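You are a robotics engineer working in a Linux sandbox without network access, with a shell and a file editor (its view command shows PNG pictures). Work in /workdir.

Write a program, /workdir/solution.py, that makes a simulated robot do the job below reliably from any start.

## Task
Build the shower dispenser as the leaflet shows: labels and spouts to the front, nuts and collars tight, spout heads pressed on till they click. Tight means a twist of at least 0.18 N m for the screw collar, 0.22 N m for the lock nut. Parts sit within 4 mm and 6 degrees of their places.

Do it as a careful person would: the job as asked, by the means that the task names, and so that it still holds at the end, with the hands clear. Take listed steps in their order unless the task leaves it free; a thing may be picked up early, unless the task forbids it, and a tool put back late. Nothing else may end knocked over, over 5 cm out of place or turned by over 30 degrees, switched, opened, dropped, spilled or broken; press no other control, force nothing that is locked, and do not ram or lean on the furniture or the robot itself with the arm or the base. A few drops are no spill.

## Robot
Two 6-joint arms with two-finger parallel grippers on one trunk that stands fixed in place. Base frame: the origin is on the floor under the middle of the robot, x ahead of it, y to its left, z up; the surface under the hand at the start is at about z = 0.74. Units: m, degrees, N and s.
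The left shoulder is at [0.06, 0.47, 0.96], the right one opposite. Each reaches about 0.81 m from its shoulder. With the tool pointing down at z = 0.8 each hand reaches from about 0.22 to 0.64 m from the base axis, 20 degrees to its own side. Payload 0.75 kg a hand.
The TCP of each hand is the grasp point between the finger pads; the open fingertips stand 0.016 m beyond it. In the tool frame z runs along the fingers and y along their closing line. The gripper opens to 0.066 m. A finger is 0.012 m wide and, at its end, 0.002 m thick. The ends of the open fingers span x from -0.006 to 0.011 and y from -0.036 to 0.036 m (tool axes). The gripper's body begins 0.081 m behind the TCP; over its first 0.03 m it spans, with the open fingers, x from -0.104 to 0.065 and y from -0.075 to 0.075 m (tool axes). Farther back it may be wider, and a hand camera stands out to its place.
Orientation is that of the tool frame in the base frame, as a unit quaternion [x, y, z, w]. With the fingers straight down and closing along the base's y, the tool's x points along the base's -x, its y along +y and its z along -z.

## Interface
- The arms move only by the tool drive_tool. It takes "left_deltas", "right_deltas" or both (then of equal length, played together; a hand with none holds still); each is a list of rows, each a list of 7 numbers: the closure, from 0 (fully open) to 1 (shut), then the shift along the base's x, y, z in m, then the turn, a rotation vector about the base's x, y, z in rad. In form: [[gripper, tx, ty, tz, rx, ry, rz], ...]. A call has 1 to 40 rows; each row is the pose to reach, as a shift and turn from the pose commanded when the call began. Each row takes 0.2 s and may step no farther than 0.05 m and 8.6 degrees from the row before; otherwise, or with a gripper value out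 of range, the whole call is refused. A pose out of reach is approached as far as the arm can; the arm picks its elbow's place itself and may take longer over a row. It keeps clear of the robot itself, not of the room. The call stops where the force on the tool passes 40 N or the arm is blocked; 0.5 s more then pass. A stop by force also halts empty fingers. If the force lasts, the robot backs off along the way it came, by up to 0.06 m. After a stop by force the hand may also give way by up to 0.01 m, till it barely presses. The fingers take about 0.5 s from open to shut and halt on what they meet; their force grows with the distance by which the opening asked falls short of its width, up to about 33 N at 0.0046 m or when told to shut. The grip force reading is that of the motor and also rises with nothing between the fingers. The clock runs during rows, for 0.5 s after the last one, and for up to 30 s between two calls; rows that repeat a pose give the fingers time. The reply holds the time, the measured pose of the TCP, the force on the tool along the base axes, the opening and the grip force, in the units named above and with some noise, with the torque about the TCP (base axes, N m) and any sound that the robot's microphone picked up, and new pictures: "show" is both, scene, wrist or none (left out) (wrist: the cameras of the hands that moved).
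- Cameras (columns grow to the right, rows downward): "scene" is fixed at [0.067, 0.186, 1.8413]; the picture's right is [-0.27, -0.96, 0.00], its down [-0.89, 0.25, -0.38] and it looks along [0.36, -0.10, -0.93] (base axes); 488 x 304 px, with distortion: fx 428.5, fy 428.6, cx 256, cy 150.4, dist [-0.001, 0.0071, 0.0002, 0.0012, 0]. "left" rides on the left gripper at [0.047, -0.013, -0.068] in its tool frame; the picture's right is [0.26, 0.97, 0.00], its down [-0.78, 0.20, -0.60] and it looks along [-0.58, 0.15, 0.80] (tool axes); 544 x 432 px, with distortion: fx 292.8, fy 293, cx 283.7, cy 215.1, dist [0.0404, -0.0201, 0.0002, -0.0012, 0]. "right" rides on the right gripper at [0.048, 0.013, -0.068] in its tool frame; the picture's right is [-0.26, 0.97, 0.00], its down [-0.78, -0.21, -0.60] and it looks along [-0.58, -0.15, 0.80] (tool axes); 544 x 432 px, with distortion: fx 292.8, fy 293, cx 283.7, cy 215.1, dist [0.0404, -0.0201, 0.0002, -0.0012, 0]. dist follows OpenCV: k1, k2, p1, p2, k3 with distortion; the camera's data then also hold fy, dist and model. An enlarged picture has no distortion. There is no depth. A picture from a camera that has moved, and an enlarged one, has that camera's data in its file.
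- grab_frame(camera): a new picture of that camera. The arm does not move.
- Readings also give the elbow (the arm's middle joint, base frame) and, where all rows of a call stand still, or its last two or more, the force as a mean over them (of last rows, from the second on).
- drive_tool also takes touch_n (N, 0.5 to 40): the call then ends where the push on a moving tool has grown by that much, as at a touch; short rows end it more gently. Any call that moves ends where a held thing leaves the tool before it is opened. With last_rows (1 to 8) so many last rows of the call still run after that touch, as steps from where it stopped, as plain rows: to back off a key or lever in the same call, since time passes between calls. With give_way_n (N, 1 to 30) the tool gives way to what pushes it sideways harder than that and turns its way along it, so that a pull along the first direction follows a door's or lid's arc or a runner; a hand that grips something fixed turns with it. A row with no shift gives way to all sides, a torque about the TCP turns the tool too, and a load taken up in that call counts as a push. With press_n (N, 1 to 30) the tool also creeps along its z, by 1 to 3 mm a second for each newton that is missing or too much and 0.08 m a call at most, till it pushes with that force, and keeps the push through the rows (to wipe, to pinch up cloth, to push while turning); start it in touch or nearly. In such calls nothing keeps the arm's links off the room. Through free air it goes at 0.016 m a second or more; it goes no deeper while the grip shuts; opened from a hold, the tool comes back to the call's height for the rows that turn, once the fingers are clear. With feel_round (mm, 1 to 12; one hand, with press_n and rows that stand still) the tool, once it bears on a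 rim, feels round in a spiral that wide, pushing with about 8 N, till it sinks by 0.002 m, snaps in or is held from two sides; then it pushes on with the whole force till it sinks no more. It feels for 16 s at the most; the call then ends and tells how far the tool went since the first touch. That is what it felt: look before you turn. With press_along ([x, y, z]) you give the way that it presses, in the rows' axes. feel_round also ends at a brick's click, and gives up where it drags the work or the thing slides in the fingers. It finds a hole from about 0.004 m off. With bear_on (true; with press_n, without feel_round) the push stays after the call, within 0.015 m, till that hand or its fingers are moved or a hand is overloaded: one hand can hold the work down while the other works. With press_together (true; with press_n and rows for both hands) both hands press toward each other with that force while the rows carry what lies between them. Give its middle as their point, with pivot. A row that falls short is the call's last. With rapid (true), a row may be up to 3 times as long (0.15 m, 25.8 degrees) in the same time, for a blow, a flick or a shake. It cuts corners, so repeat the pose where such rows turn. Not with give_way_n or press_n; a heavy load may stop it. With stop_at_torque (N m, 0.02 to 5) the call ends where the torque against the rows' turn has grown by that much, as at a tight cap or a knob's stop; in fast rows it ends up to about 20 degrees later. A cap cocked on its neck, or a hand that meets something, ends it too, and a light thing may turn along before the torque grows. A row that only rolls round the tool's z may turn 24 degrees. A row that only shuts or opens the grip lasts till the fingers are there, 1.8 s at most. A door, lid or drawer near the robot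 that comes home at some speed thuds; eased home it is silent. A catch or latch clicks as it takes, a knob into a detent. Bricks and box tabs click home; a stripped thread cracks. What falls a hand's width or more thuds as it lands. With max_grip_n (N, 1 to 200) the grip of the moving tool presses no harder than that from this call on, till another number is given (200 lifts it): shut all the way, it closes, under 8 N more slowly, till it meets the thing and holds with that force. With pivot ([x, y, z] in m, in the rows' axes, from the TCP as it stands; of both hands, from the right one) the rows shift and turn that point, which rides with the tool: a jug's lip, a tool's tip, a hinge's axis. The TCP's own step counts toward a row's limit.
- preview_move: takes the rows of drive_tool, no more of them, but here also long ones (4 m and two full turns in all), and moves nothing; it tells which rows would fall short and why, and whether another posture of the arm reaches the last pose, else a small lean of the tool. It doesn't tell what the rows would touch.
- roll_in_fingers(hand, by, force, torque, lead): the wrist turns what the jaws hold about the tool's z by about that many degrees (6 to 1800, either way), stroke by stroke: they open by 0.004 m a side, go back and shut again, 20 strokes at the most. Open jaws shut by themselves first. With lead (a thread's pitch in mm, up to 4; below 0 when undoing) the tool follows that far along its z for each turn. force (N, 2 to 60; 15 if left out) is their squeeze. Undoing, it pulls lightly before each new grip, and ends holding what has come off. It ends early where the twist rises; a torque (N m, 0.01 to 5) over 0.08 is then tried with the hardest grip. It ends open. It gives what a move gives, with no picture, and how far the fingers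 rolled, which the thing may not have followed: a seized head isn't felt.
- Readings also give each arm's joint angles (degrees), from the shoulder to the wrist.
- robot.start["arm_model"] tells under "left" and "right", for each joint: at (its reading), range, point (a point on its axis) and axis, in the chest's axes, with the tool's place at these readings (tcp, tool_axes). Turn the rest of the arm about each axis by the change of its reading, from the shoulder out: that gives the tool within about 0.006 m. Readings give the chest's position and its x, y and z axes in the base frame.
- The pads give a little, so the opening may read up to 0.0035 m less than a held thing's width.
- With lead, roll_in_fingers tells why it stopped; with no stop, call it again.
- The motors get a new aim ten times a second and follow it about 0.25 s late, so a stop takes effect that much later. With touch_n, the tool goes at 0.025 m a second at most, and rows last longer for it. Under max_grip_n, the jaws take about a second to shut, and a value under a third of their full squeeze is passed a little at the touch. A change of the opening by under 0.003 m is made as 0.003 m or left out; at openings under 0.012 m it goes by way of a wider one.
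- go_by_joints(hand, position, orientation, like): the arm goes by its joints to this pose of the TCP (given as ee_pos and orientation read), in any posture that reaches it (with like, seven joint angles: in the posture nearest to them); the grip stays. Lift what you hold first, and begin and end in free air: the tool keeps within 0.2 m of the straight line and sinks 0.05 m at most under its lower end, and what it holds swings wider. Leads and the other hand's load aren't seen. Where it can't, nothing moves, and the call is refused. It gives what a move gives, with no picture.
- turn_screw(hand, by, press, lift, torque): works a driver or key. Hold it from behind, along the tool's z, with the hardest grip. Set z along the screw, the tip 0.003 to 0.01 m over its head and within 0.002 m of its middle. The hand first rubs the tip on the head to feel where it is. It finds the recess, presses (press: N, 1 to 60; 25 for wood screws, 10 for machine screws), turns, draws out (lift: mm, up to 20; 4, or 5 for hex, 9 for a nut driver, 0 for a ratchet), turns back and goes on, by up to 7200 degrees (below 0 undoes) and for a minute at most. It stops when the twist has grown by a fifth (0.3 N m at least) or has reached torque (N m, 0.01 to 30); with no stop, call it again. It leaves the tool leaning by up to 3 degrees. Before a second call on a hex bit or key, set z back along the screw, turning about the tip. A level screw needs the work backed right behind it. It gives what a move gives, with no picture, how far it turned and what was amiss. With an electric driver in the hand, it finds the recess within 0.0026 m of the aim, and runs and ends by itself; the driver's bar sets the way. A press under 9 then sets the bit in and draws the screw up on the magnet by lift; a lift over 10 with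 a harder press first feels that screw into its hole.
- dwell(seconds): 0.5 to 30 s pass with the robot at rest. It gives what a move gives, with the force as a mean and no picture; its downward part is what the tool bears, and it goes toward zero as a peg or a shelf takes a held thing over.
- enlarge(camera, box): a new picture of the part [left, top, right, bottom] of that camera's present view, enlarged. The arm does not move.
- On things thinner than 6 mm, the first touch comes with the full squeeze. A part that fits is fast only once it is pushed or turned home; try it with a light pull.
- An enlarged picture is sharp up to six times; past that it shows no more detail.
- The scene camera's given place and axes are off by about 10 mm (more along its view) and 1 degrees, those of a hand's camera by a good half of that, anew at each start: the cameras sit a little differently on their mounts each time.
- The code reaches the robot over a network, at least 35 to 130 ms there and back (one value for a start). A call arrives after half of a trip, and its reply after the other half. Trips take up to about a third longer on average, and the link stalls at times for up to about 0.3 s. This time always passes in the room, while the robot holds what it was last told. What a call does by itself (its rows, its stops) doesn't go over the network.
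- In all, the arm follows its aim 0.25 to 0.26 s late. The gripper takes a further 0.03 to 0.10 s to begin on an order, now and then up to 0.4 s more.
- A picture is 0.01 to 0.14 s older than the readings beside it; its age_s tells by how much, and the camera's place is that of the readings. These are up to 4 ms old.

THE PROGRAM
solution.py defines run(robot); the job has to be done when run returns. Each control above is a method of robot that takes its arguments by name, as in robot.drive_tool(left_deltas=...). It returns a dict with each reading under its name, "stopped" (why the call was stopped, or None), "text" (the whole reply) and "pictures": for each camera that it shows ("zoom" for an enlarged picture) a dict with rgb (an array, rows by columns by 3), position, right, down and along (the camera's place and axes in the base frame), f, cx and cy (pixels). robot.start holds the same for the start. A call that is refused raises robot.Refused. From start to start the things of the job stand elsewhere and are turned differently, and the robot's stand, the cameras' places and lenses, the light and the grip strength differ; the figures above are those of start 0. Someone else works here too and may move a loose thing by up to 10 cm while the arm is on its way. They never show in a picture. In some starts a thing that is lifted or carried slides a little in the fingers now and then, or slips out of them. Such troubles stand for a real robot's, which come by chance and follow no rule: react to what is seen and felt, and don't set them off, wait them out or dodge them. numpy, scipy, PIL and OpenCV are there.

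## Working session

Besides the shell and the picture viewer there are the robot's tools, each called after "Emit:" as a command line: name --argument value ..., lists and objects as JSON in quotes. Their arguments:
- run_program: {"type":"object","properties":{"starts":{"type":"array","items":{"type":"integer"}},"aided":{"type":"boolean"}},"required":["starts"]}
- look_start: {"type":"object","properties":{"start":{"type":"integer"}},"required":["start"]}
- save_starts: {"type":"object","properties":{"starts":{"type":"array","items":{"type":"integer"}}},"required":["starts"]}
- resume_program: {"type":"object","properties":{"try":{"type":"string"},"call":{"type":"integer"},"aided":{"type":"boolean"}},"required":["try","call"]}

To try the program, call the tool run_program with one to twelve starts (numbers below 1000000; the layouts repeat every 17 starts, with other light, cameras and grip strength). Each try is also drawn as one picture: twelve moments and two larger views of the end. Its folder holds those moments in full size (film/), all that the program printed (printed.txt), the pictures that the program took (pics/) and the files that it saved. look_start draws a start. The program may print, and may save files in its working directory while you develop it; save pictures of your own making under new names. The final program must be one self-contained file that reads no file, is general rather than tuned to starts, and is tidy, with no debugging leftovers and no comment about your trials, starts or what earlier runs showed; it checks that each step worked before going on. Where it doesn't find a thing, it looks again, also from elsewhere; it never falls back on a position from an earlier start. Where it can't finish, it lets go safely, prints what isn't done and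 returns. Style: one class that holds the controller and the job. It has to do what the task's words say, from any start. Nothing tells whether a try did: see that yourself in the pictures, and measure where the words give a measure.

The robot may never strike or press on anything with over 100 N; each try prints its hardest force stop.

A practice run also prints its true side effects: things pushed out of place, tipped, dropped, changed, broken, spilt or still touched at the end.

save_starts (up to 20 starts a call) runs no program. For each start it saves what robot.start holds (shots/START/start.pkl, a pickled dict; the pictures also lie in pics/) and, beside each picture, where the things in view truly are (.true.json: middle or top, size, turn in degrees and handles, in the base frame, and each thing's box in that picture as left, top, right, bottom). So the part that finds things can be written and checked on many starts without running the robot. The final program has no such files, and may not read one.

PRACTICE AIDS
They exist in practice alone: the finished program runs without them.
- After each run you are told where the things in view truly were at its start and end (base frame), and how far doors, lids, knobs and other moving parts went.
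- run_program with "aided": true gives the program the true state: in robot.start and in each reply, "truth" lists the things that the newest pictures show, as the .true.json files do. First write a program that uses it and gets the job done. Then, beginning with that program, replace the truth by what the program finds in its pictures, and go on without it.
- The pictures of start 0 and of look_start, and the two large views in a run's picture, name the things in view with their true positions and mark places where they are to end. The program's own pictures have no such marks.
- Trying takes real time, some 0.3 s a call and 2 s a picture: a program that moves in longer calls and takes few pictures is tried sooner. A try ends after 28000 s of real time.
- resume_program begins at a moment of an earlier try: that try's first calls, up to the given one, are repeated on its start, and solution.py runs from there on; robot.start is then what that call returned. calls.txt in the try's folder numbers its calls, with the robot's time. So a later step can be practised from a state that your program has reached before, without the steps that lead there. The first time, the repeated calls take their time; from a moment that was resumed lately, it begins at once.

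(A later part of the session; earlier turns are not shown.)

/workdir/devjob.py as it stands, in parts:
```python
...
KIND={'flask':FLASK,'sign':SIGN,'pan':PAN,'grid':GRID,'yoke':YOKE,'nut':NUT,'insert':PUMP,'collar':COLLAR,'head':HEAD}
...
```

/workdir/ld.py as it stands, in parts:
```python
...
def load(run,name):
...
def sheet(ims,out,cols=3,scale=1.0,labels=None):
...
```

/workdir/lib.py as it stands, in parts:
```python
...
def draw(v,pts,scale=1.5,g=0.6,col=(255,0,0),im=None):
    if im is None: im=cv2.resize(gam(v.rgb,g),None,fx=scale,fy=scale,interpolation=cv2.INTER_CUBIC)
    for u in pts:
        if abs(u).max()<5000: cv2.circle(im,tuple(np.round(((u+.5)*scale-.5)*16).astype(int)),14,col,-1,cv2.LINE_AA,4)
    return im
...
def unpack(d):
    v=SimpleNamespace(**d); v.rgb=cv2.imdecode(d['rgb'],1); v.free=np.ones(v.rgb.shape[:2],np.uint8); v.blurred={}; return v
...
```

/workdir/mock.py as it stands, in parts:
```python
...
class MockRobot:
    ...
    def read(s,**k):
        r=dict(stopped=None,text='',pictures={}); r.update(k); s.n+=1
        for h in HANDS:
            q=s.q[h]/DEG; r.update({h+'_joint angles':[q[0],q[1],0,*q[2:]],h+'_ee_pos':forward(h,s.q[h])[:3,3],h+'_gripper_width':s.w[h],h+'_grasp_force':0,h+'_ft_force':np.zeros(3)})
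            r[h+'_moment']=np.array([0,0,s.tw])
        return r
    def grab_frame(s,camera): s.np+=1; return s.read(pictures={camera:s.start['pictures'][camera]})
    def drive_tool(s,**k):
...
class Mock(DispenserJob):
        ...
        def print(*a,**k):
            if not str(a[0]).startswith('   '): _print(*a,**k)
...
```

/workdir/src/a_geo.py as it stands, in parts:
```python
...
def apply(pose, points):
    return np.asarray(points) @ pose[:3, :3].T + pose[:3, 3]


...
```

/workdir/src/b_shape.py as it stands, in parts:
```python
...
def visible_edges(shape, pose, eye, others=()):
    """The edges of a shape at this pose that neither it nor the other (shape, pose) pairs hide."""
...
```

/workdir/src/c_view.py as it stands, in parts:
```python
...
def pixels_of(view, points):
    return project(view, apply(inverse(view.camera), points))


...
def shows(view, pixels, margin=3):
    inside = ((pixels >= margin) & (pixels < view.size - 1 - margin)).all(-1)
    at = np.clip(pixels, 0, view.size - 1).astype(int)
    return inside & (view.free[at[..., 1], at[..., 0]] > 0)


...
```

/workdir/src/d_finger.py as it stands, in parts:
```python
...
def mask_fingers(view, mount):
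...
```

```bash
cd /workdir && sed -n '/MARK s14/,$p' runs/030_start24/log.txt | sed -e 's/  */ /g' | head -32; echo; sed -n '/CARRY body wash flask/,$p' runs/030_start18/log.txt | sed -e 's/  */ /g'| head -36; echo;  sed -n '/CARRY body wash sign/,$p' runs/030_start33/log.txt | sed -e 's/  */ /g'| head -36
```

```text
== MARK s14 753 1759
CARRY screw collar r g34 lean0 az105>150 c9.1 span 0.05 call 753 to [-194.78 4.22 0. ]
 fingers {'right': (50, 0.0495, 0.2)}
 fit#84 screw collar rest share 0.65 n150 [ 0.28 -0.49 -0.66 0.02 0.04 0. ]
 757 glide z38.8 miss [0.93 0.44 0.99] rot [ 0.13 -0.13 -0.41] push 0.9 
 fit#85 screw collar rest share 0.62 n150 [-0.11 0.08 -0.4 0.03 0.03 -0. ]
 759 glide z10.4 miss [-0.11 0.27 0.16] rot [0.15 0.17 0.03] push 0.6 
 fingers {'right': (0, 0.0328, 29.9)}
 761 glide z10.8 miss [0.17 0.16 0.77] rot [ 0.1 -0.06 0.3 ] push -1.5 
 fit#86 screw collar held share 0.73 n114 [-0.14 0.12 0.6 -0.52 -0.38 0. ]
 fit#87 screw collar held share 0.74 n114 [ 0.07 -0.04 -0.09 0.39 0.01 0. ]
 765 glide z3.0 miss [-0.37 1.24 2.32] rot [-0.02 -0.11 0.13] push 3.8 
 766 glide z3.0 miss [0.52 1.99 2.16] rot [ 0.34 -0.11 0.01] push 9.1 
 767 glide z3.0 miss [0.55 1.9 2.26] rot [ 0.42 -0.15 0. ] push 9.3 
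 768 glide z3.0 miss [0.56 1.82 2.24] rot [ 0.4 -0.15 0.1 ] push 7.6 
 769 glide* z-3.0 miss [0.67 2.07 8.15] rot [ 0.47 -0.18 0.1 ] push 11.6 
 770 glide z7.7 miss [-0.69 -1.46 -2.35] rot [-0.24 0.09 0.07] push -0.7 
 771 glide z7.7 miss [-0.23 -1.41 -0.7 ] rot [-0.31 0.23 -0.07] push -7.2 
 772 glide z7.7 miss [ 0.68 -1.42 -0.47] rot [-0.26 0.01 -0.17] push -5.6 
 773 glide z7.7 miss [ 0.69 0.52 -0.09] rot [ 0.13 -0.1 -0.15] push -2.8 
 774 glide* z-2.3 miss [1.1 1.53 7.35] rot [ 0.43 -0.25 -0.04] push 11.6 
 775 glide z7.5 miss [ 0.09 -2.35 -2.15] rot [-0.4 0.18 -0.21] push -2.2 
 776 glide z7.5 miss [ 0.06 -1.18 -1.47] rot [-0.16 0.14 -0.21] push -6.3 
 777 glide z7.5 miss [ 0.1 -0.91 -1.09] rot [-0.13 0.12 -0.2 ] push -7.4 
 778 glide z7.5 miss [ 0.18 -0.83 -1.07] rot [-0.11 0.11 -0.21] push -7.3 
 779 glide* z-2.5 miss [1.76 1.69 7.53] rot [ 0.49 -0.37 -0.07] push 7.0 
 780 glide z7.5 miss [-1.17 0.54 -0.24] rot [0.06 0.13 0.05] push 0.3 
 781 glide z7.5 miss [-1.18 -0.54 0.03] rot [0.03 0.16 0.08] push -1.2 
 782 glide z7.5 miss [-0.2 -0.35 -0.23] rot [-0.02 -0.01 0.18] push 0.7 
 783 glide* z-2.5 miss [1.56 3.12 7.77] rot [ 0.49 -0.27 0.18] push 7.3 
 784 glide z7.8 miss [ 0.3 -1.24 -0.7 ] rot [-0.12 -0.07 0.11] push -7.4 
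 785 glide z7.8 miss [-0.59 0.04 0.16] rot [ 0.15 0.18 -0.19] push 0.3 

CARRY body wash flask r g26 lean-12 az75>75 c1.8 span 0.033600000000000005 call 257 to [ 0. -72. 6.]
 fingers {'right': (42, 0.0418, 0.1)}
 fit#33 body wash flask rest share 0.44 n113 [-0.28 -0.82 0.14 -0.01 0.04 3.2 ]
 262 glide z146.3 miss [-0. -1.48 -2.34] rot [-0.34 0.08 -0.5 ] push 1.1 
 fit#34 body wash flask rest share 0.40 n106 [-0.24 -0.35 0.13 -0.01 0.05 0.12]
 264 glide z119.0 miss [ 0.61 0.79 -0.05] rot [ 0.06 0.06 -0.29] push 1.7 
 fingers {'right': (0, 0.0243, 32.3)}
 266 glide z11.8 miss [ 0.44 0.17 -0.58] rot [0.05 0.02 0.11] push -5.1 
 fit#35 body wash flask held share 0.25 n180 [ 1.17 0.61 -0.43 -0.45 2.15 -0.49]
 fit#36 body wash flask held share 0.47 n72 [ 0.44 0.21 -0.07 0.69 -0.51 0.77]
 271 glide z39.0 miss [-0.72 -0.6 -1.11] rot [-0.21 0.04 0.15] push -0.0 
 272 glide z39.0 miss [-2.13 -1.67 -1.18] rot [-0.52 0.44 0.06] push 1.3 
 273 glide z39.0 miss [-0.61 -0.34 -1.87] rot [-0.04 0.03 0.11] push 0.2 
 274 glide z39.0 miss [-1.86 -1.26 -1.49] rot [-0.19 0.22 0.07] push 0.3 
 275 glide* z29.0 miss [ 1.48 -0.09 5.08] rot [ 0.05 -0.32 -0.02] push 9.9 
 276 glide z36.6 miss [-0.67 -0.75 -1.49] rot [-0.22 0.04 -0.08] push 1.1 
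 277 glide z36.6 miss [0.43 0.35 1.07] rot [ 0.08 0.01 -0.05] push -5.9 
 278 glide z36.6 miss [ 1.03 0.69 -0.33] rot [ 0.21 -0.15 0. ] push -0.6 
 279 glide z36.6 miss [0.63 0.99 3.04] rot [ 0.14 -0.1 -0.02] push -5.7 
 280 glide* z26.6 miss [3.39 0.97 8.1 ] rot [ 0.27 -0.71 0.1 ] push 10.8 
 281 glide z37.2 miss [ 2.19 -1.63 -2.04] rot [-0.19 -0.32 -0. ] push 1.1 
 282 glide z37.2 miss [-0.8 -1.52 -1.5 ] rot [-0.19 0.16 -0.08] push -6.9 
 283 glide z37.2 miss [-0.03 -0.04 0.06] rot [ 0.04 0.06 -0. ] push -6.7 
 284 glide* z27.2 miss [2.32 1.51 7.65] rot [ 0.4 -0.47 -0.07] push 11.7 
 285 glide z37.3 miss [ 1.11 -0.25 -1.9 ] rot [ 0.11 -0.17 -0.03] push -2.0 
 286 glide z37.3 miss [ 0.86 0.03 -0.7 ] rot [ 0.03 -0.05 -0.06] push -1.7 
 287 glide z37.3 miss [-0.14 -0.46 -0.73] rot [-0.09 0.07 -0.03] push -2.7 
 288 glide z37.3 miss [-0.79 -0.28 -0.51] rot [-0.11 0.13 0.01] push -2.6 
 289 glide* z27.3 miss [1.02 2.59 7.22] rot [ 0.2 -0.36 0.08] push 7.2 
 290 glide z37.0 miss [-0.94 -0.45 0.52] rot [-0.08 0.01 0.04] push 1.3 
 291 glide z37.0 miss [-0.75 -0.4 0.46] rot [-0.08 0.01 0.03] push 0.3 
 292 glide z37.0 miss [-0.62 -0.29 0.55] rot [-0.07 -0.01 0.03] push 0.3 
 293 glide z37.0 miss [ 0.04 -0. 0.16] rot [-0.06 -0.02 0. ] push 0.7 
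 294 glide* z27.0 miss [2.69 0.21 7.21] rot [ 0.23 -0.52 -0.05] push 11.1 
 295 glide z36.8 miss [-1.06 0.81 -1.29] rot [ 0.05 0.27 -0.18] push -2.7 
 296 glide z36.8 miss [-0.39 1.51 -0.58] rot [ 0.14 0.03 -0.08] push -1.2 

CARRY body wash sign l g5 lean-40 az270>90 c3.8 span 0.014 call 185 to [-42. -72. 22.]
 fingers {'left': (21, 0.0211, 0.0)}
 fit#13 body wash sign rest share 0.53 n111 [-0.69 -0.28 0.01 -0.01 -0.02 0.33]
 189 glide z52.1 miss [-0.54 -2.31 0.83] rot [-0.12 0.17 0.13] push 1.2 
 fit#14 body wash sign rest share 0.50 n110 [-0.34 -0.91 0.07 0. -0.02 -0.82]
 191 glide z30.8 miss [-1.04 -0.91 1.56] rot [0.2 0.19 0.08] push 1.8 
 192 glide z30.8 miss [-0.34 -0. 1.46] rot [0.26 0.15 0.12] push 1.5 
 fingers {'left': (0, 0.0039, 28.5)}
 194 glide z25.4 miss [ 0.36 -0.68 -0.17] rot [ 0.18 0.22 -0.21] push -3.0 
 fit#15 body wash sign held share 0.43 n78 [ 1.27 0.04 0.6 -0.39 -0.67 -0.34]
 fit#16 body wash sign held share 0.62 n113 [-0.21 0.68 -0.21 -3.26 -2.38 -1.45]
 199 glide z39.0 miss [ 0.77 2.61 -1.49] rot [0.26 0.12 0.2 ] push -1.4 
 200 glide z39.0 miss [ 0.24 1.49 -1.01] rot [ 0.11 -0.07 0.07] push 1.4 
 201 glide z39.0 miss [ 0.12 1.33 -1. ] rot [ 0.1 -0.08 0.06] push 1.1 
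 202 glide z39.0 miss [-0.49 0.25 0.16] rot [ 0.07 -0.05 -0.3 ] push 1.9 
 203 glide* z29.0 miss [ 2.97 -3.16 8.69] rot [-0.78 -0.62 -0.1 ] push 5.0 
 204 glide z40.2 miss [-0.44 -1.03 -2.75] rot [-0.01 0.03 -0.19] push -1.2 
 205 glide z40.2 miss [-1.33 -0.17 -2.77] rot [ 0.32 0.23 -0.28] push -4.0 
 206 glide z40.2 miss [-0.82 0.24 -2.35] rot [ 0.32 0.21 -0.23] push -3.6 
 207 glide z40.2 miss [ 0.72 -1.57 -0.63] rot [-0.33 -0.18 -0.1 ] push -1.0 
 208 glide* z30.2 miss [ 2.6 -1.59 7.53] rot [-0.79 -0.45 0.35] push 2.8 
 209 glide z40.2 miss [ 0.06 1.56 -0.04] rot [-0.11 -0.04 0.16] push -1.6 
 210 glide z40.2 miss [-0.21 0.5 0.66] rot [-0.23 -0.22 0.03] push 1.0 
 211 glide z40.2 miss [ 0.38 -0.51 1.68] rot [-0.2 -0.08 0.18] push 1.3 
 212 glide z40.2 miss [ 0.28 -0.59 1.68] rot [-0.2 -0.08 0.17] push 1.5 
 213 glide* z30.2 miss [ 1.37 -2.08 7.29] rot [-0.35 -0.26 0.05] push 3.5 
 214 glide z40.0 miss [ 1.44 -0.37 -1. ] rot [ 0.11 -0.1 0.32] push -3.6 
 215 glide z40.0 miss [-0.23 0.38 -1.48] rot [ 0.43 0.04 -0. ] push -3.5 
 216 glide z40.0 miss [ 0.24 -1.34 0.39] rot [-0.23 -0.07 0.07] push -1.4 
 217 glide z40.0 miss [-0.41 -0.44 -0.16] rot [ 0.04 -0.01 -0.13] push -2.5 
 218 glide* z30.0 miss [-0.05 -1.81 7.61] rot [-0.87 -0.13 -0.03] push 4.3 
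 219 glide z40.1 miss [-1.82 -0.56 0.76] rot [0.1 0.28 0.02] push -1.0 
 220 glide z40.1 miss [0.64 0.39 0.98] rot [-0.25 0.01 0.14] push 1.1 
 221 glide z40.1 miss [0.56 0.46 1.66] rot [-0.06 -0.16 -0.27] push 0.5 
 222 glide z40.1 miss [ 0.8 -0.42 2.19] rot [-0.13 -0.01 -0.25] push 0.2 
 223 glide* z30.1 miss [ 1.55 -1.83 7.33] rot [-0.72 -0.15 -0.03] push 4.1 
```

```bash
cd /workdir && cat > t30.py <<'E'
exec(open('/workdir/devjob.py').read())
L=[]
for run,ids in eval(sys.argv[1]):
    D=pickle.load(open(f'runs/{run}/x.pkl','rb')); K={k.name:k for k in list(KIND.values())+SIGNS+FLASKS}
    for d in D['views']:
        if 'fit' in d and d['fit'][0] in ids:
            v=unpack(d); n,name,P0,P,ab,sp=v.fit; mask_fingers(v,D['mounts'][v.hand])
            px=pixels_of(v,apply(P,visible_edges(K[name].shape,P,v.camera[:3,3])[0])); px=px[shows(v,px)]
            c=np.clip(px.mean(0),(135,108),(544-135,432-108)).astype(int); k=3
            im=draw(v,px,k,.6)[(c[1]-108)*k:(c[1]+108)*k,(c[0]-135)*k:(c[0]+135)*k]; L.append(im[::-1,::-1].copy())
sheet(L,'v/a.png',int(sys.argv[2]),float(sys.argv[3]))
E
python t30.py "[('030_start18',[33,34,35,36]),('030_start33',[13,14,15,16])]" 3 .66
```

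```text
(no output)
```

View /workdir/v/a.png

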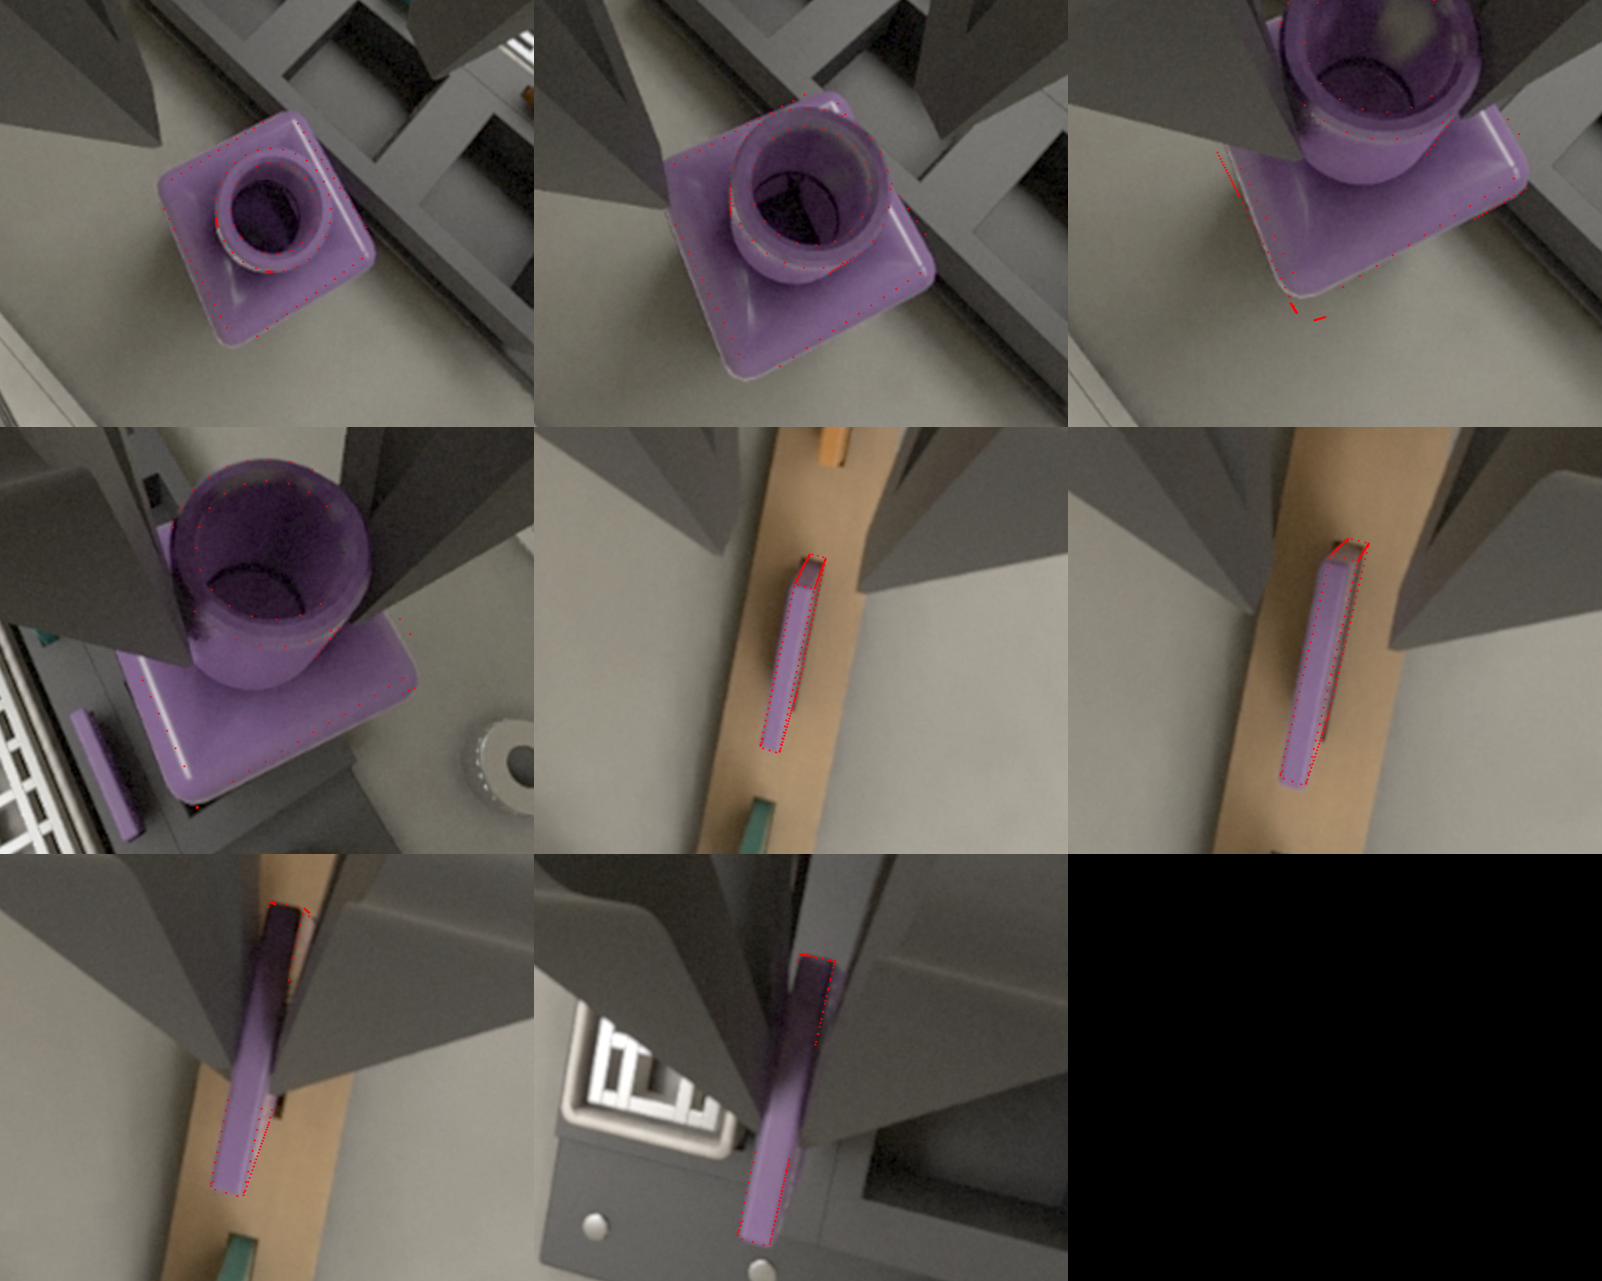

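```bash
cd /workdir && cat > solution.py <<'E'
import sys,os,numpy as np
def run(robot):
    sys.stdout=open('log.txt','w',buffering=1)
    h='left' if 'start33' in os.getcwd() else 'right'; p0=np.array(robot.start[h+'_ee_pos']); t0=robot.start['t']
    def d(rows,**k):
        r=robot.drive_tool(**{h+'_deltas':rows},**k); print(round(r['t']-t0,1),np.round((np.array(r[h+'_ee_pos'])-p0)*1e3,1),r[h+'_ft_force'],r['stopped']); print('   ',[l for l in r['text'].splitlines() if not l.startswith(('left','right','chest','t:'))]); return r
    d([[1,0,0,0,0,0,0]]*5,press_n=5,press_along=[0,0,-1],feel_round=4)
    d([[1,0,0,0,0,0,0]]*3)
    robot.grab_frame(camera=h)
E
```

```text
(no output)
```

Emit:
resume_program --try "runs/030_start33" --call 202

```text
start 33: the program ran to its end; ended at 384 s after 3 calls; force stops 0; side effects: dp wash sign is still touched; picture: runs/031_start33/film.png
truly, at the start (base frame, m): shampoo flask middle [0.68, 0.305, 0.805], turned 100.0 degrees; shampoo sign middle [0.437, 0.227, 0.761], turned -100.0 degrees; pump insert middle [0.536, -0.291, 0.824], turned -55.0 degrees; conditioner flask middle [0.598, 0.163, 0.805], turned 96.0 degrees; conditioner sign middle [0.461, 0.365, 0.761], turned -100.0 degrees; pump insert middle [0.57, -0.341, 0.824], turned -55.0 degrees; body wash flask middle [0.529, 0.417, 0.805], turned -67.0 degrees; body wash sign middle [0.449, 0.296, 0.761], turned -100.0 degrees; pump insert middle [0.605, -0.39, 0.824], turned -55.0 degrees; locking yoke middle [0.296, -0.037, 0.754], turned -100.0 degrees; drip pan middle [0.36, 0.245, 0.749], turned -85.0 degrees; drip grid middle [0.288, 0.26, 0.754], turned -91.0 degrees; screw collar middle [0.461, -0.2, 0.749], turned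 -118.0 degrees; spout head middle [0.354, -0.238, 0.751], turned -67.0 degrees; screw collar middle [0.45, -0.289, 0.749], turned -88.0 degrees; spout head middle [0.339, -0.315, 0.751], turned 63.0 degrees
truly, at the end (base frame, m): shampoo flask middle [0.68, 0.305, 0.805], turned 100.0 degrees; shampoo sign middle [0.436, 0.227, 0.761], turned -100.0 degrees; pump insert middle [0.536, -0.291, 0.824], turned -55.0 degrees; conditioner flask middle [0.598, 0.163, 0.805], turned 96.0 degrees; conditioner sign middle [0.461, 0.365, 0.761], turned -100.0 degrees; pump insert middle [0.57, -0.341, 0.824], turned -55.0 degrees; body wash flask middle [0.529, 0.417, 0.805], turned -67.0 degrees; body wash sign middle [0.445, -0.092, 0.78], turned 90.0 degrees; pump insert middle [0.605, -0.39, 0.824], turned -55.0 degrees; locking yoke middle [0.296, -0.037, 0.754], turned -100.0 degrees; drip pan middle [0.408, -0.021, 0.755], turned 90.0 degrees; drip grid middle [0.408, -0.021, 0.764], turned 90.0 degrees; screw collar middle [0.461, -0.2, 0.749], turned -118.0 degrees; spout head middle [0.354, -0.238, 0.751], turned -67.0 degrees; screw collar middle [0.45, -0.289, 0.749], turned -88.0 degrees; spout head middle [0.339, -0.315, 0.751], turned 63.0 degrees
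```

```bash
cd /workdir; cat runs/031*/log.txt
```

```text
9.6 [ -1.2   1.5 -18. ] [6.3, -5.9, -0.3] stopped in row 5 (left hand): it sank and bears again, or is held from two sides; the commanded pose is now the measured one
    ['the left tool went since the first touch: [-0.0023, 0.0023, -0.0155]', 'stopped in row 5 (left hand): it sank and bears again, or is held from two sides; the commanded pose is now the measured one']
10.8 [ -1.3   1.4 -17.9] [3.0, -3.1, 0.3] None
    []
```

```bash
cd /workdir && wc -l src/*.py lib.py devjob.py mock.py && cat src/a_geo.py src/b_shape.py
```

```text
    99 src/a_geo.py
   108 src/b_shape.py
   152 src/c_view.py
    50 src/d_finger.py
   111 src/e_arm.py
   181 src/f_parts.py
    70 src/f_room.py
   153 src/g_find.py
   265 src/h_ctrl.py
   183 src/i_move.py
   123 src/j_work.py
    74 src/k_screw.py
    75 src/l_stock.py
    98 src/m_job.py
    55 lib.py
   151 devjob.py
    60 mock.py
  2008 total
"""Build the shower dispenser of the leaflet with two soft arms and their hand cameras."""

import itertools
from types import SimpleNamespace

import cv2
import numpy as np

MM = 1e-3
DEG = np.pi / 180
UP = np.array([0.0, 0.0, 1.0])
TABLE = 0.74
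HANDS = ("left", "right")
FULL_OPENING = 0.066


# ---------------------------------------------------------------- rigid motions

def turn(vector):
    return cv2.Rodrigues(np.asarray(vector, float))[0]


def turn_y(angle):
    c, s = np.cos(angle), np.sin(angle)
    return np.array([[c, 0, s], [0, 1, 0], [-s, 0, c]])


def turn_z(angle):
    c, s = np.cos(angle), np.sin(angle)
    return np.array([[c, -s, 0], [s, c, 0], [0, 0, 1]])


def rotvec(matrix):
    sine = np.array([matrix[2, 1] - matrix[1, 2], matrix[0, 2] - matrix[2, 0], matrix[1, 0] - matrix[0, 1]]) / 2
    angle = np.arctan2(norm(sine), (np.trace(matrix[:3, :3]) - 1) / 2)
    if angle > 3:
        return cv2.Rodrigues(np.ascontiguousarray(matrix[:3, :3]))[0].ravel()
    return sine / np.sinc(angle / np.pi)


def frame(place=(0, 0, 0), axes=None):
    pose = np.eye(4)
    pose[:3, 3] = place
    if axes is not None:
        pose[:3, :3] = axes
    return pose


def flat(x, y, yaw=0.0, z=TABLE):
    return frame((x, y, z), turn_z(yaw))


def inverse(pose):
    return frame(-pose[:3, :3].T @ pose[:3, 3], pose[:3, :3].T)


def apply(pose, points):
    return np.asarray(points) @ pose[:3, :3].T + pose[:3, 3]


def nudge(six):
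    """The small motion of a shift and a rotation vector."""
    return frame(six[:3], turn(six[3:]))


def gap(first, second):
    """The motion from one pose to another, in the first one's axes."""
    step = inverse(first) @ second
    return np.r_[step[:3, 3], rotvec(step)]


def carry_over(pose):
    """The matrix that takes a small motion in this pose's frame into the frame that the pose is given in."""
    axes = pose[:3, :3]
    return np.block([[axes, np.cross(pose[:3, 3], axes.T).T], [np.zeros((3, 3)), axes]])


def shifted(pose, shift):
    return frame(pose[:3, 3] + shift, pose[:3, :3])


def yaw_of(pose):
    return np.arctan2(pose[1, 0], pose[0, 0])


def tilt_of(pose):
    return np.arccos(np.clip(pose[2, 2], -1, 1))


def wrap(angle, period=2 * np.pi):
    return (angle + period / 2) % period - period / 2


def unit(vectors):
    return vectors / (np.linalg.norm(vectors, axis=-1, keepdims=True) + 1e-12)


def norm(vector):
    return float(np.linalg.norm(vector))
# ---------------------------------------------------------------- shapes
# A shape is a list of pieces in millimetres: edges that a body shows and solids that hide edges.

def line(start, end):
    return [("line", start, end)]


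def rect(x0, x1, y0, y1, z, corner=0.0):
    return ([("line", (x, y0 + corner, z), (x, y1 - corner, z)) for x in (x0, x1)]
            + [("line", (x0 + corner, y, z), (x1 - corner, y, z)) for y in (y0, y1)])


def ring(radius, z, x=0.0, y=0.0):
    return [("ring", x, y, radius, z)]


def flank(radius, z0, z1, x=0.0, y=0.0):
    """The two outlines of an upright cylinder; where they lie depends on the eye."""
    return [("flank", x, y, radius, z0, z1)]


def box(x0, x1, y0, y1, z0, z1):
    return [("box", min(x0, x1), min(y0, y1), z0, max(x0, x1), max(y0, y1), z1)]


def rod(radius, z0, z1, x=0.0, y=0.0):
    return [("rod", x, y, radius, z0, z1)]


def drum(radius, z0, z1, x=0.0, y=0.0):
    return ring(radius, z0, x, y) + ring(radius, z1, x, y) + flank(radius, z0, z1, x, y) + rod(radius, z0, z1, x, y)


def steps_along(length, spacing):
    count = max(2, round(length / spacing))
    return (np.arange(count) + 0.5) / count


def sample_shape(pieces, spacing):
    """Points along the shape's edges with their directions, and its solids, in metres."""
    points, ways, flanks = [np.zeros((0, 3))], [np.zeros((0, 3))], [np.zeros((0, 5))]
    for form, *sizes in pieces:
        if form == "line":
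            run = np.subtract(sizes[1], sizes[0])
            steps = steps_along(norm(run), spacing)[:, None]
            points.append(sizes[0] + steps * run)
            ways.append(np.ones_like(steps) * unit(run))
        elif form == "ring":
            x, y, radius, z = sizes
            angle = 2 * np.pi * steps_along(max(2 * np.pi * radius, 8 * spacing), spacing)
            c, s = np.cos(angle), np.sin(angle)
            points.append(np.c_[x + radius * c, y + radius * s, z + 0 * c])
            ways.append(np.c_[-s, c, 0 * c])
        elif form == "flank":
            x, y, radius, z0, z1 = sizes
            flanks.append([(x, y, z0 + step * (z1 - z0), radius, side / MM)
                           for step in steps_along(z1 - z0, spacing) for side in (-1, 1)])
    boxes, rods = ([piece[1:] for piece in pieces if piece[0] == form] for form in ("box", "rod"))
    hulls = [list(itertools.product(*zip(sizes[:3], sizes[3:]))) for sizes in boxes]
    hulls += [[(x + radius * np.cos(angle), y + radius * np.sin(angle), z) for angle in np.arange(12) * 30 * DEG
               for z in (z0, z1)] for x, y, radius, z0, z1 in rods]
    corners = np.concatenate(points + hulls) * MM
    return SimpleNamespace(points=np.concatenate(points) * MM, ways=np.concatenate(ways) * spacing * MM,
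                           flanks=np.concatenate(flanks) * MM, spacing=spacing * MM,
                           boxes=np.reshape(boxes, (-1, 2, 3)) * MM, rods=np.reshape(rods, (-1, 5)) * MM,
                           hulls=[np.array(hull) * MM for hull in hulls], low=corners.min(0), high=corners.max(0))


def shape_edges(shape, eye):
    """All edge points and directions for an eye at this place in the shape's frame."""
    middles, radii, sides = shape.flanks[:, :3], shape.flanks[:, 3], shape.flanks[:, 4]
    out = eye[:2] - middles[:, :2]
    angle = np.arctan2(out[:, 1], out[:, 0]) + sides * np.arccos(radii / np.maximum(np.hypot(*out.T), radii))
    outline = middles + np.c_[radii * np.cos(angle), radii * np.sin(angle), 0 * angle]
    return np.r_[shape.points, outline], np.r_[shape.ways, np.ones_like(outline) * UP * shape.spacing]


def hidden_by(shape, points, eye, grow=-0.3 * MM):
    """Which points the shape's solids hide from the eye."""
    rays = eye - points
    rays[np.abs(rays) < 1e-9] = 1e-9
    hidden = np.zeros(len(points), bool)
    for low, high in shape.boxes:
        a, b = (low - grow - points) / rays, (high + grow - points) / rays
        enter, leave = np.minimum(a, b).max(1), np.maximum(a, b).min(1)
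        hidden |= (enter < leave) & (leave > 0) & (enter < 1)
    square = (rays[:, :2] ** 2).sum(1)
    for x, y, radius, z0, z1 in shape.rods:
        off = points[:, :2] - (x, y)
        nearest = -(off * rays[:, :2]).sum(1) / square
        half = nearest ** 2 - ((off ** 2).sum(1) - (radius + grow) ** 2) / square
        root = np.sqrt(np.maximum(half, 0))
        a, b = (z0 - grow - points[:, 2]) / rays[:, 2], (z1 + grow - points[:, 2]) / rays[:, 2]
        enter = np.maximum(nearest - root, np.minimum(a, b))
        leave = np.minimum(nearest + root, np.maximum(a, b))
        hidden |= (half > 0) & (enter < leave) & (leave > 0) & (enter < 1)
    return hidden


def visible_edges(shape, pose, eye, others=()):
    """The edges of a shape at this pose that neither it nor the other (shape, pose) pairs hide."""
    own_eye = apply(inverse(pose), eye)
    points, ways = shape_edges(shape, own_eye)
    keep = ~hidden_by(shape, points, own_eye)
    for other, other_pose in others:
        back = inverse(other_pose)
        keep &= ~hidden_by(other, apply(back @ pose, points), apply(back, eye), grow=1.0 * MM)
    return points[keep], ways[keep]
```

```bash
cd /workdir && cat src/c_view.py src/d_finger.py
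```

```text
# ---------------------------------------------------------------- pictures and edge fitting

def make_view(picture, hand, joints, opening):
    """One picture of a hand camera, with the readings taken beside it."""
    rgb = picture["rgb"]
    return SimpleNamespace(
        hand=hand, joints=joints, opening=opening, rgb=rgb, size=np.array(rgb.shape[1::-1]),
        focal=np.array([picture["f"], picture.get("fy", picture["f"])]),
        middle=np.array([picture["cx"], picture["cy"]]), lens=np.array(picture.get("dist", np.zeros(5)), float),
        free=np.ones(rgb.shape[:2], np.uint8), camera=None, blurred={})


def project(view, points):
    """Pixels of points given in the camera's frame."""
    xy = np.clip(points[..., :2] / np.maximum(points[..., 2:], 1e-4), -1.6, 1.6)
    k1, k2, p1, p2 = view.lens[:4]
    x, y = xy[..., 0], xy[..., 1]
    r2 = np.minimum(x * x + y * y, 1.8)
    scale = 1 + k1 * r2 + k2 * r2 * r2
    bent = np.stack([x * scale + 2 * p1 * x * y + p2 * (r2 + 2 * x * x),
                     y * scale + 2 * p2 * x * y + p1 * (r2 + 2 * y * y)], -1)
    return bent * view.focal + view.middle


def pixels_of(view, points):
    return project(view, apply(inverse(view.camera), points))


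def on_level(view, pixels, height):
    """Where the pixels' rays meet a level plane."""
    pixels, eye = np.asarray(pixels, float), view.camera[:3, 3]
    rays = np.concatenate([(pixels - view.middle) / view.focal, np.ones_like(pixels[..., :1])], -1)
    for _ in range(3):
        rays[..., :2] += (pixels - project(view, rays)) / view.focal
    rays = rays @ view.camera[:3, :3].T
    return eye + rays * ((height - eye[2]) / np.minimum(rays[..., 2:], -1e-3))


def shows(view, pixels, margin=3):
    inside = ((pixels >= margin) & (pixels < view.size - 1 - margin)).all(-1)
    at = np.clip(pixels, 0, view.size - 1).astype(int)
    return inside & (view.free[at[..., 1], at[..., 0]] > 0)


def colours(view, pixels, blur=0.7):
    if blur not in view.blurred:
        view.blurred[blur] = cv2.GaussianBlur(view.rgb.astype(np.float32), (0, 0), blur)
    rows = pixels.reshape(-1, pixels.shape[-2], 2).astype(np.float32)
    found = cv2.remap(view.blurred[blur], rows, None, cv2.INTER_LINEAR, borderMode=cv2.BORDER_REPLICATE)
    return found.reshape(*pixels.shape[:-1], 3)


def edge_peaks(view, pixels, ways, normals, reach):
    """Where edges cross each normal within reach: offsets in pixels and strengths from 0 to 1."""
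    step = 1.0 if reach > 10 else 0.5
    across = np.arange(-reach - 3, reach + 3.1, step)
    length = np.clip(np.linalg.norm(ways, axis=1), 2, 14)[:, None, None, None]
    along = np.linspace(-0.5, 0.5, 7)[None, :, None, None] * length * unit(ways)[:, None, None]
    centres = pixels[:, None] + across[None, :, None] * normals[:, None]
    band = colours(view, centres[:, None] + along).mean(1)
    span = round(1 / step)
    slope = np.zeros_like(band)
    slope[:, span:-span] = band[:, 2 * span:] - band[:, :-2 * span]
    grey = slope.mean(2)
    size = np.sqrt(grey ** 2 + 0.7 * (slope - grey[..., None]).var(2))
    level = cv2.blur(band.mean(2), (8 * span + 1, 1))
    contrast = size / (1.5 + 0.018 * level)
    left, here, right = size[:, :-2], size[:, 1:-1], size[:, 2:]
    peak = (here >= left) & (here > right) & shows(view, centres[:, 1:-1], 1)
    strength = np.where(peak, contrast[:, 1:-1] ** 2 / (1 + contrast[:, 1:-1] ** 2), 0)
    strength *= 0.7 + 0.3 * np.tanh(contrast[:, 1:-1] / 5)
    offset = across[1:-1] + step * np.clip(0.5 * (left - right) / (left - 2 * here + right - 1e-6), -0.5, 0.5)
    best = np.argsort(-strength, 1)[:, :3 + reach // 5]
    return np.take_along_axis(offset, best, 1), np.take_along_axis(strength, best, 1)


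def gather_edges(sights, values, covariance, least_reach):
    """Edge peaks beside every visible model edge, and how the edges move with the values.

    A sight is a view with a function that takes the values and gives the visible edge points and
    their directions in the model's frame, and one that gives the model's pose in the camera.
    """
    slopes, offsets, strengths = [], [], []
    tiny = 1e-5
    for view, edges, place in sights:
        points, ways = edges(values)
        pose = place(values)
        local = apply(pose, points)
        pixels = project(view, local)
        keep = shows(view, pixels) & (local[:, 2] > 0.015)
        if keep.sum() < 3:
            continue
        points, ways, pixels = points[keep], ways[keep], pixels[keep]
        runs = project(view, apply(pose, points + ways / 2)) - project(view, apply(pose, points - ways / 2))
        normals = unit(runs[:, ::-1] * (1, -1))
        slope = np.stack([((project(view, apply(place(values + tiny * way), points)) - pixels) * normals).sum(1)
                          for way in np.eye(len(values))], 1) / tiny
        spread = np.sqrt(np.einsum("ij,jk,ik->i", slope, covariance, slope))
        reach = int(np.clip(2.8 * np.percentile(spread, 90), least_reach, 70))
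        offset, strength = edge_peaks(view, pixels, runs, normals, reach)
        pad = ((0, 0), (0, 17 - offset.shape[1]))
        slopes.append(slope)
        offsets.append(np.pad(offset, pad))
        strengths.append(np.pad(strength, pad))
    if not slopes:
        return None
    offsets, strengths = np.concatenate(offsets), np.concatenate(strengths)
    used = max(1, int((strengths > 0).any(0).sum()))
    return np.concatenate(slopes), offsets[:, :used].astype(np.float32), strengths[:, :used].astype(np.float32)


def settle(slopes, offsets, strengths, steps, pull, prior, width):
    """Move each guess to the edge peaks within about width pixels; gives the guesses and their scores."""
    for _ in range(3):
        miss = offsets[None] - (steps @ slopes.T).astype(np.float32)[..., None]
        vote = strengths[None] / (1 + (miss / width) ** 2) ** 2
        best = vote.argmax(2)[..., None]
        vote, miss = np.take_along_axis(vote, best, 2)[..., 0], np.take_along_axis(miss, best, 2)[..., 0]
        weight = vote / (2 * width ** 2)
        information = (slopes.T[None] * weight[:, None]) @ slopes
        push = (weight * miss) @ slopes - (steps - pull) @ prior
        steps = steps + np.linalg.solve(information + prior, push[..., None])[..., 0]
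    scores = vote.sum(1) - 0.5 * np.einsum("ij,jk,ik->i", steps - pull, prior, steps - pull)
    return steps, scores, information, vote


def fit_edges(sights, covariance, guesses=60):
    """The values, zero beforehand with this covariance, that lay the model's edges on the pictures'."""
    covariance = np.asarray(covariance, float)
    if covariance.ndim == 1:
        covariance = np.diag(covariance ** 2)
    prior, size = np.linalg.inv(covariance), len(covariance)
    values = np.zeros(size)
    found = gather_edges(sights, values, covariance, 5)
    if found is None:
        return SimpleNamespace(values=values, information=prior * 0, share=0.0, count=0)
    few = [part[::max(1, len(part) // 250)] for part in found]
    spread = np.sqrt(np.einsum("ij,jk,ik->i", few[0], covariance, few[0])).mean()
    steps = np.random.default_rng(0).multivariate_normal(values, 1.3 * covariance, guesses)
    steps[0] = 0
    width = np.clip(spread / 3, 1.5, 6)
    for share in (1, 0.6, 0.35):
        steps, scores, _, _ = settle(*few, steps, values, prior, max(1.5, share * width))
        steps = steps[np.argsort(-scores)[:max(1, len(steps) // 3)]]
    values = steps[0]
    for width in (2.0, 1.0):
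        found = gather_edges(sights, values, covariance * 0, 6)
        if found is None:
            return SimpleNamespace(values=values, information=prior * 0, share=0.0, count=0)
        step, _, information, vote = settle(*found, np.zeros((1, size)), -values, prior, width)
        values = values + step[0]
    return SimpleNamespace(values=values, information=information[0], share=float(vote.mean()), count=vote.shape[1])
# ---------------------------------------------------------------- the fingers, as a hand camera sees them

FINGER_EDGES = (((8.0, 0.0, 16.0), (0.5, 0.0, 16.0)),
                ((-1.4, 0.2, 13.4), (-19.1, 5.1, -35.6)),
                ((9.8, 3.3, 13.4), (17.7, 20.1, -25.6)))
FINGER_BLADE = ((9.5, 0, 16), (9.5, 2.3, 16), (-0.5, 0, 16), (-0.5, 2, 16), (20.5, 5.5, -39), (20.5, 25.8, -39),
                (-20.4, 5.5, -39), (-20.4, 22, -39))
FINGER_ROOT = ((20, 5.4, -37), (20, 26, -37), (26, 6, -42), (26, 27, -42), (30.5, 7, -50), (30.5, 27, -50),
               (31, 8, -64), (31, 27, -64), (-20.4, 5.5, -39), (-29, 8, -64), (-29, 27, -64))


def both_fingers(points, opening):
    points = np.array(points, float) * MM + (0, opening / 2, 0)
    return points, points * (1, -1, 1)


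def finger_edges(opening):
    shape = sample_shape([("line", *(ends / MM)) for edge in FINGER_EDGES for ends in both_fingers(edge, opening)], 1.6)
    return shape.points, shape.ways


def mask_fingers(view, mount):
    view.free[:] = 1
    for part in (FINGER_BLADE, FINGER_ROOT):
        for points in both_fingers(part, view.opening):
            local = apply(inverse(mount), points)
            pixels = local[:, :2] / np.maximum(local[:, 2:], 2 * MM) * view.focal + view.middle
            cv2.fillConvexPoly(view.free, cv2.convexHull(pixels.astype(np.int32)), 0)
    margin = 2 * int(2 + view.focal[0] / 200) + 1
    view.free = cv2.erode(view.free, np.ones((margin, margin), np.uint8))


def find_mount(views, given):
    """The camera's true pose on its gripper, from the fingers' outlines."""
    shifts = np.array(list(itertools.product(np.arange(-18, 18.1, 1.5), repeat=3))) * MM
    shifts = shifts[np.linalg.norm(shifts, axis=1) < 22 * MM]
    scores = np.zeros(len(shifts))
    for view in views:
        view.free[:] = 1
        points, ways = (part[::4] for part in finger_edges(view.opening))
        local = apply(inverse(given), points)[None] - shifts[:, None]
        pixels = project(view, local)
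        normals = unit((project(view, local + ways @ given[:3, :3]) - pixels)[..., ::-1] * (1, -1))
        one, other = (colours(view, pixels + side * normals, 2.0).mean(-1) for side in (-5, 5))
        scores += (np.minimum(abs(one - other) / (one + other + 10), 0.35) * shows(view, pixels)).mean(1)
    rough = given @ frame(shifts[scores.argmax()])
    fit = fit_edges([(view, lambda values, view=view: finger_edges(view.opening),
                      lambda values: inverse(rough @ nudge(values))) for view in views],
                    [2.5 * MM] * 3 + [0.35 * DEG] * 3)
    return rough @ nudge(fit.values), fit.share
```

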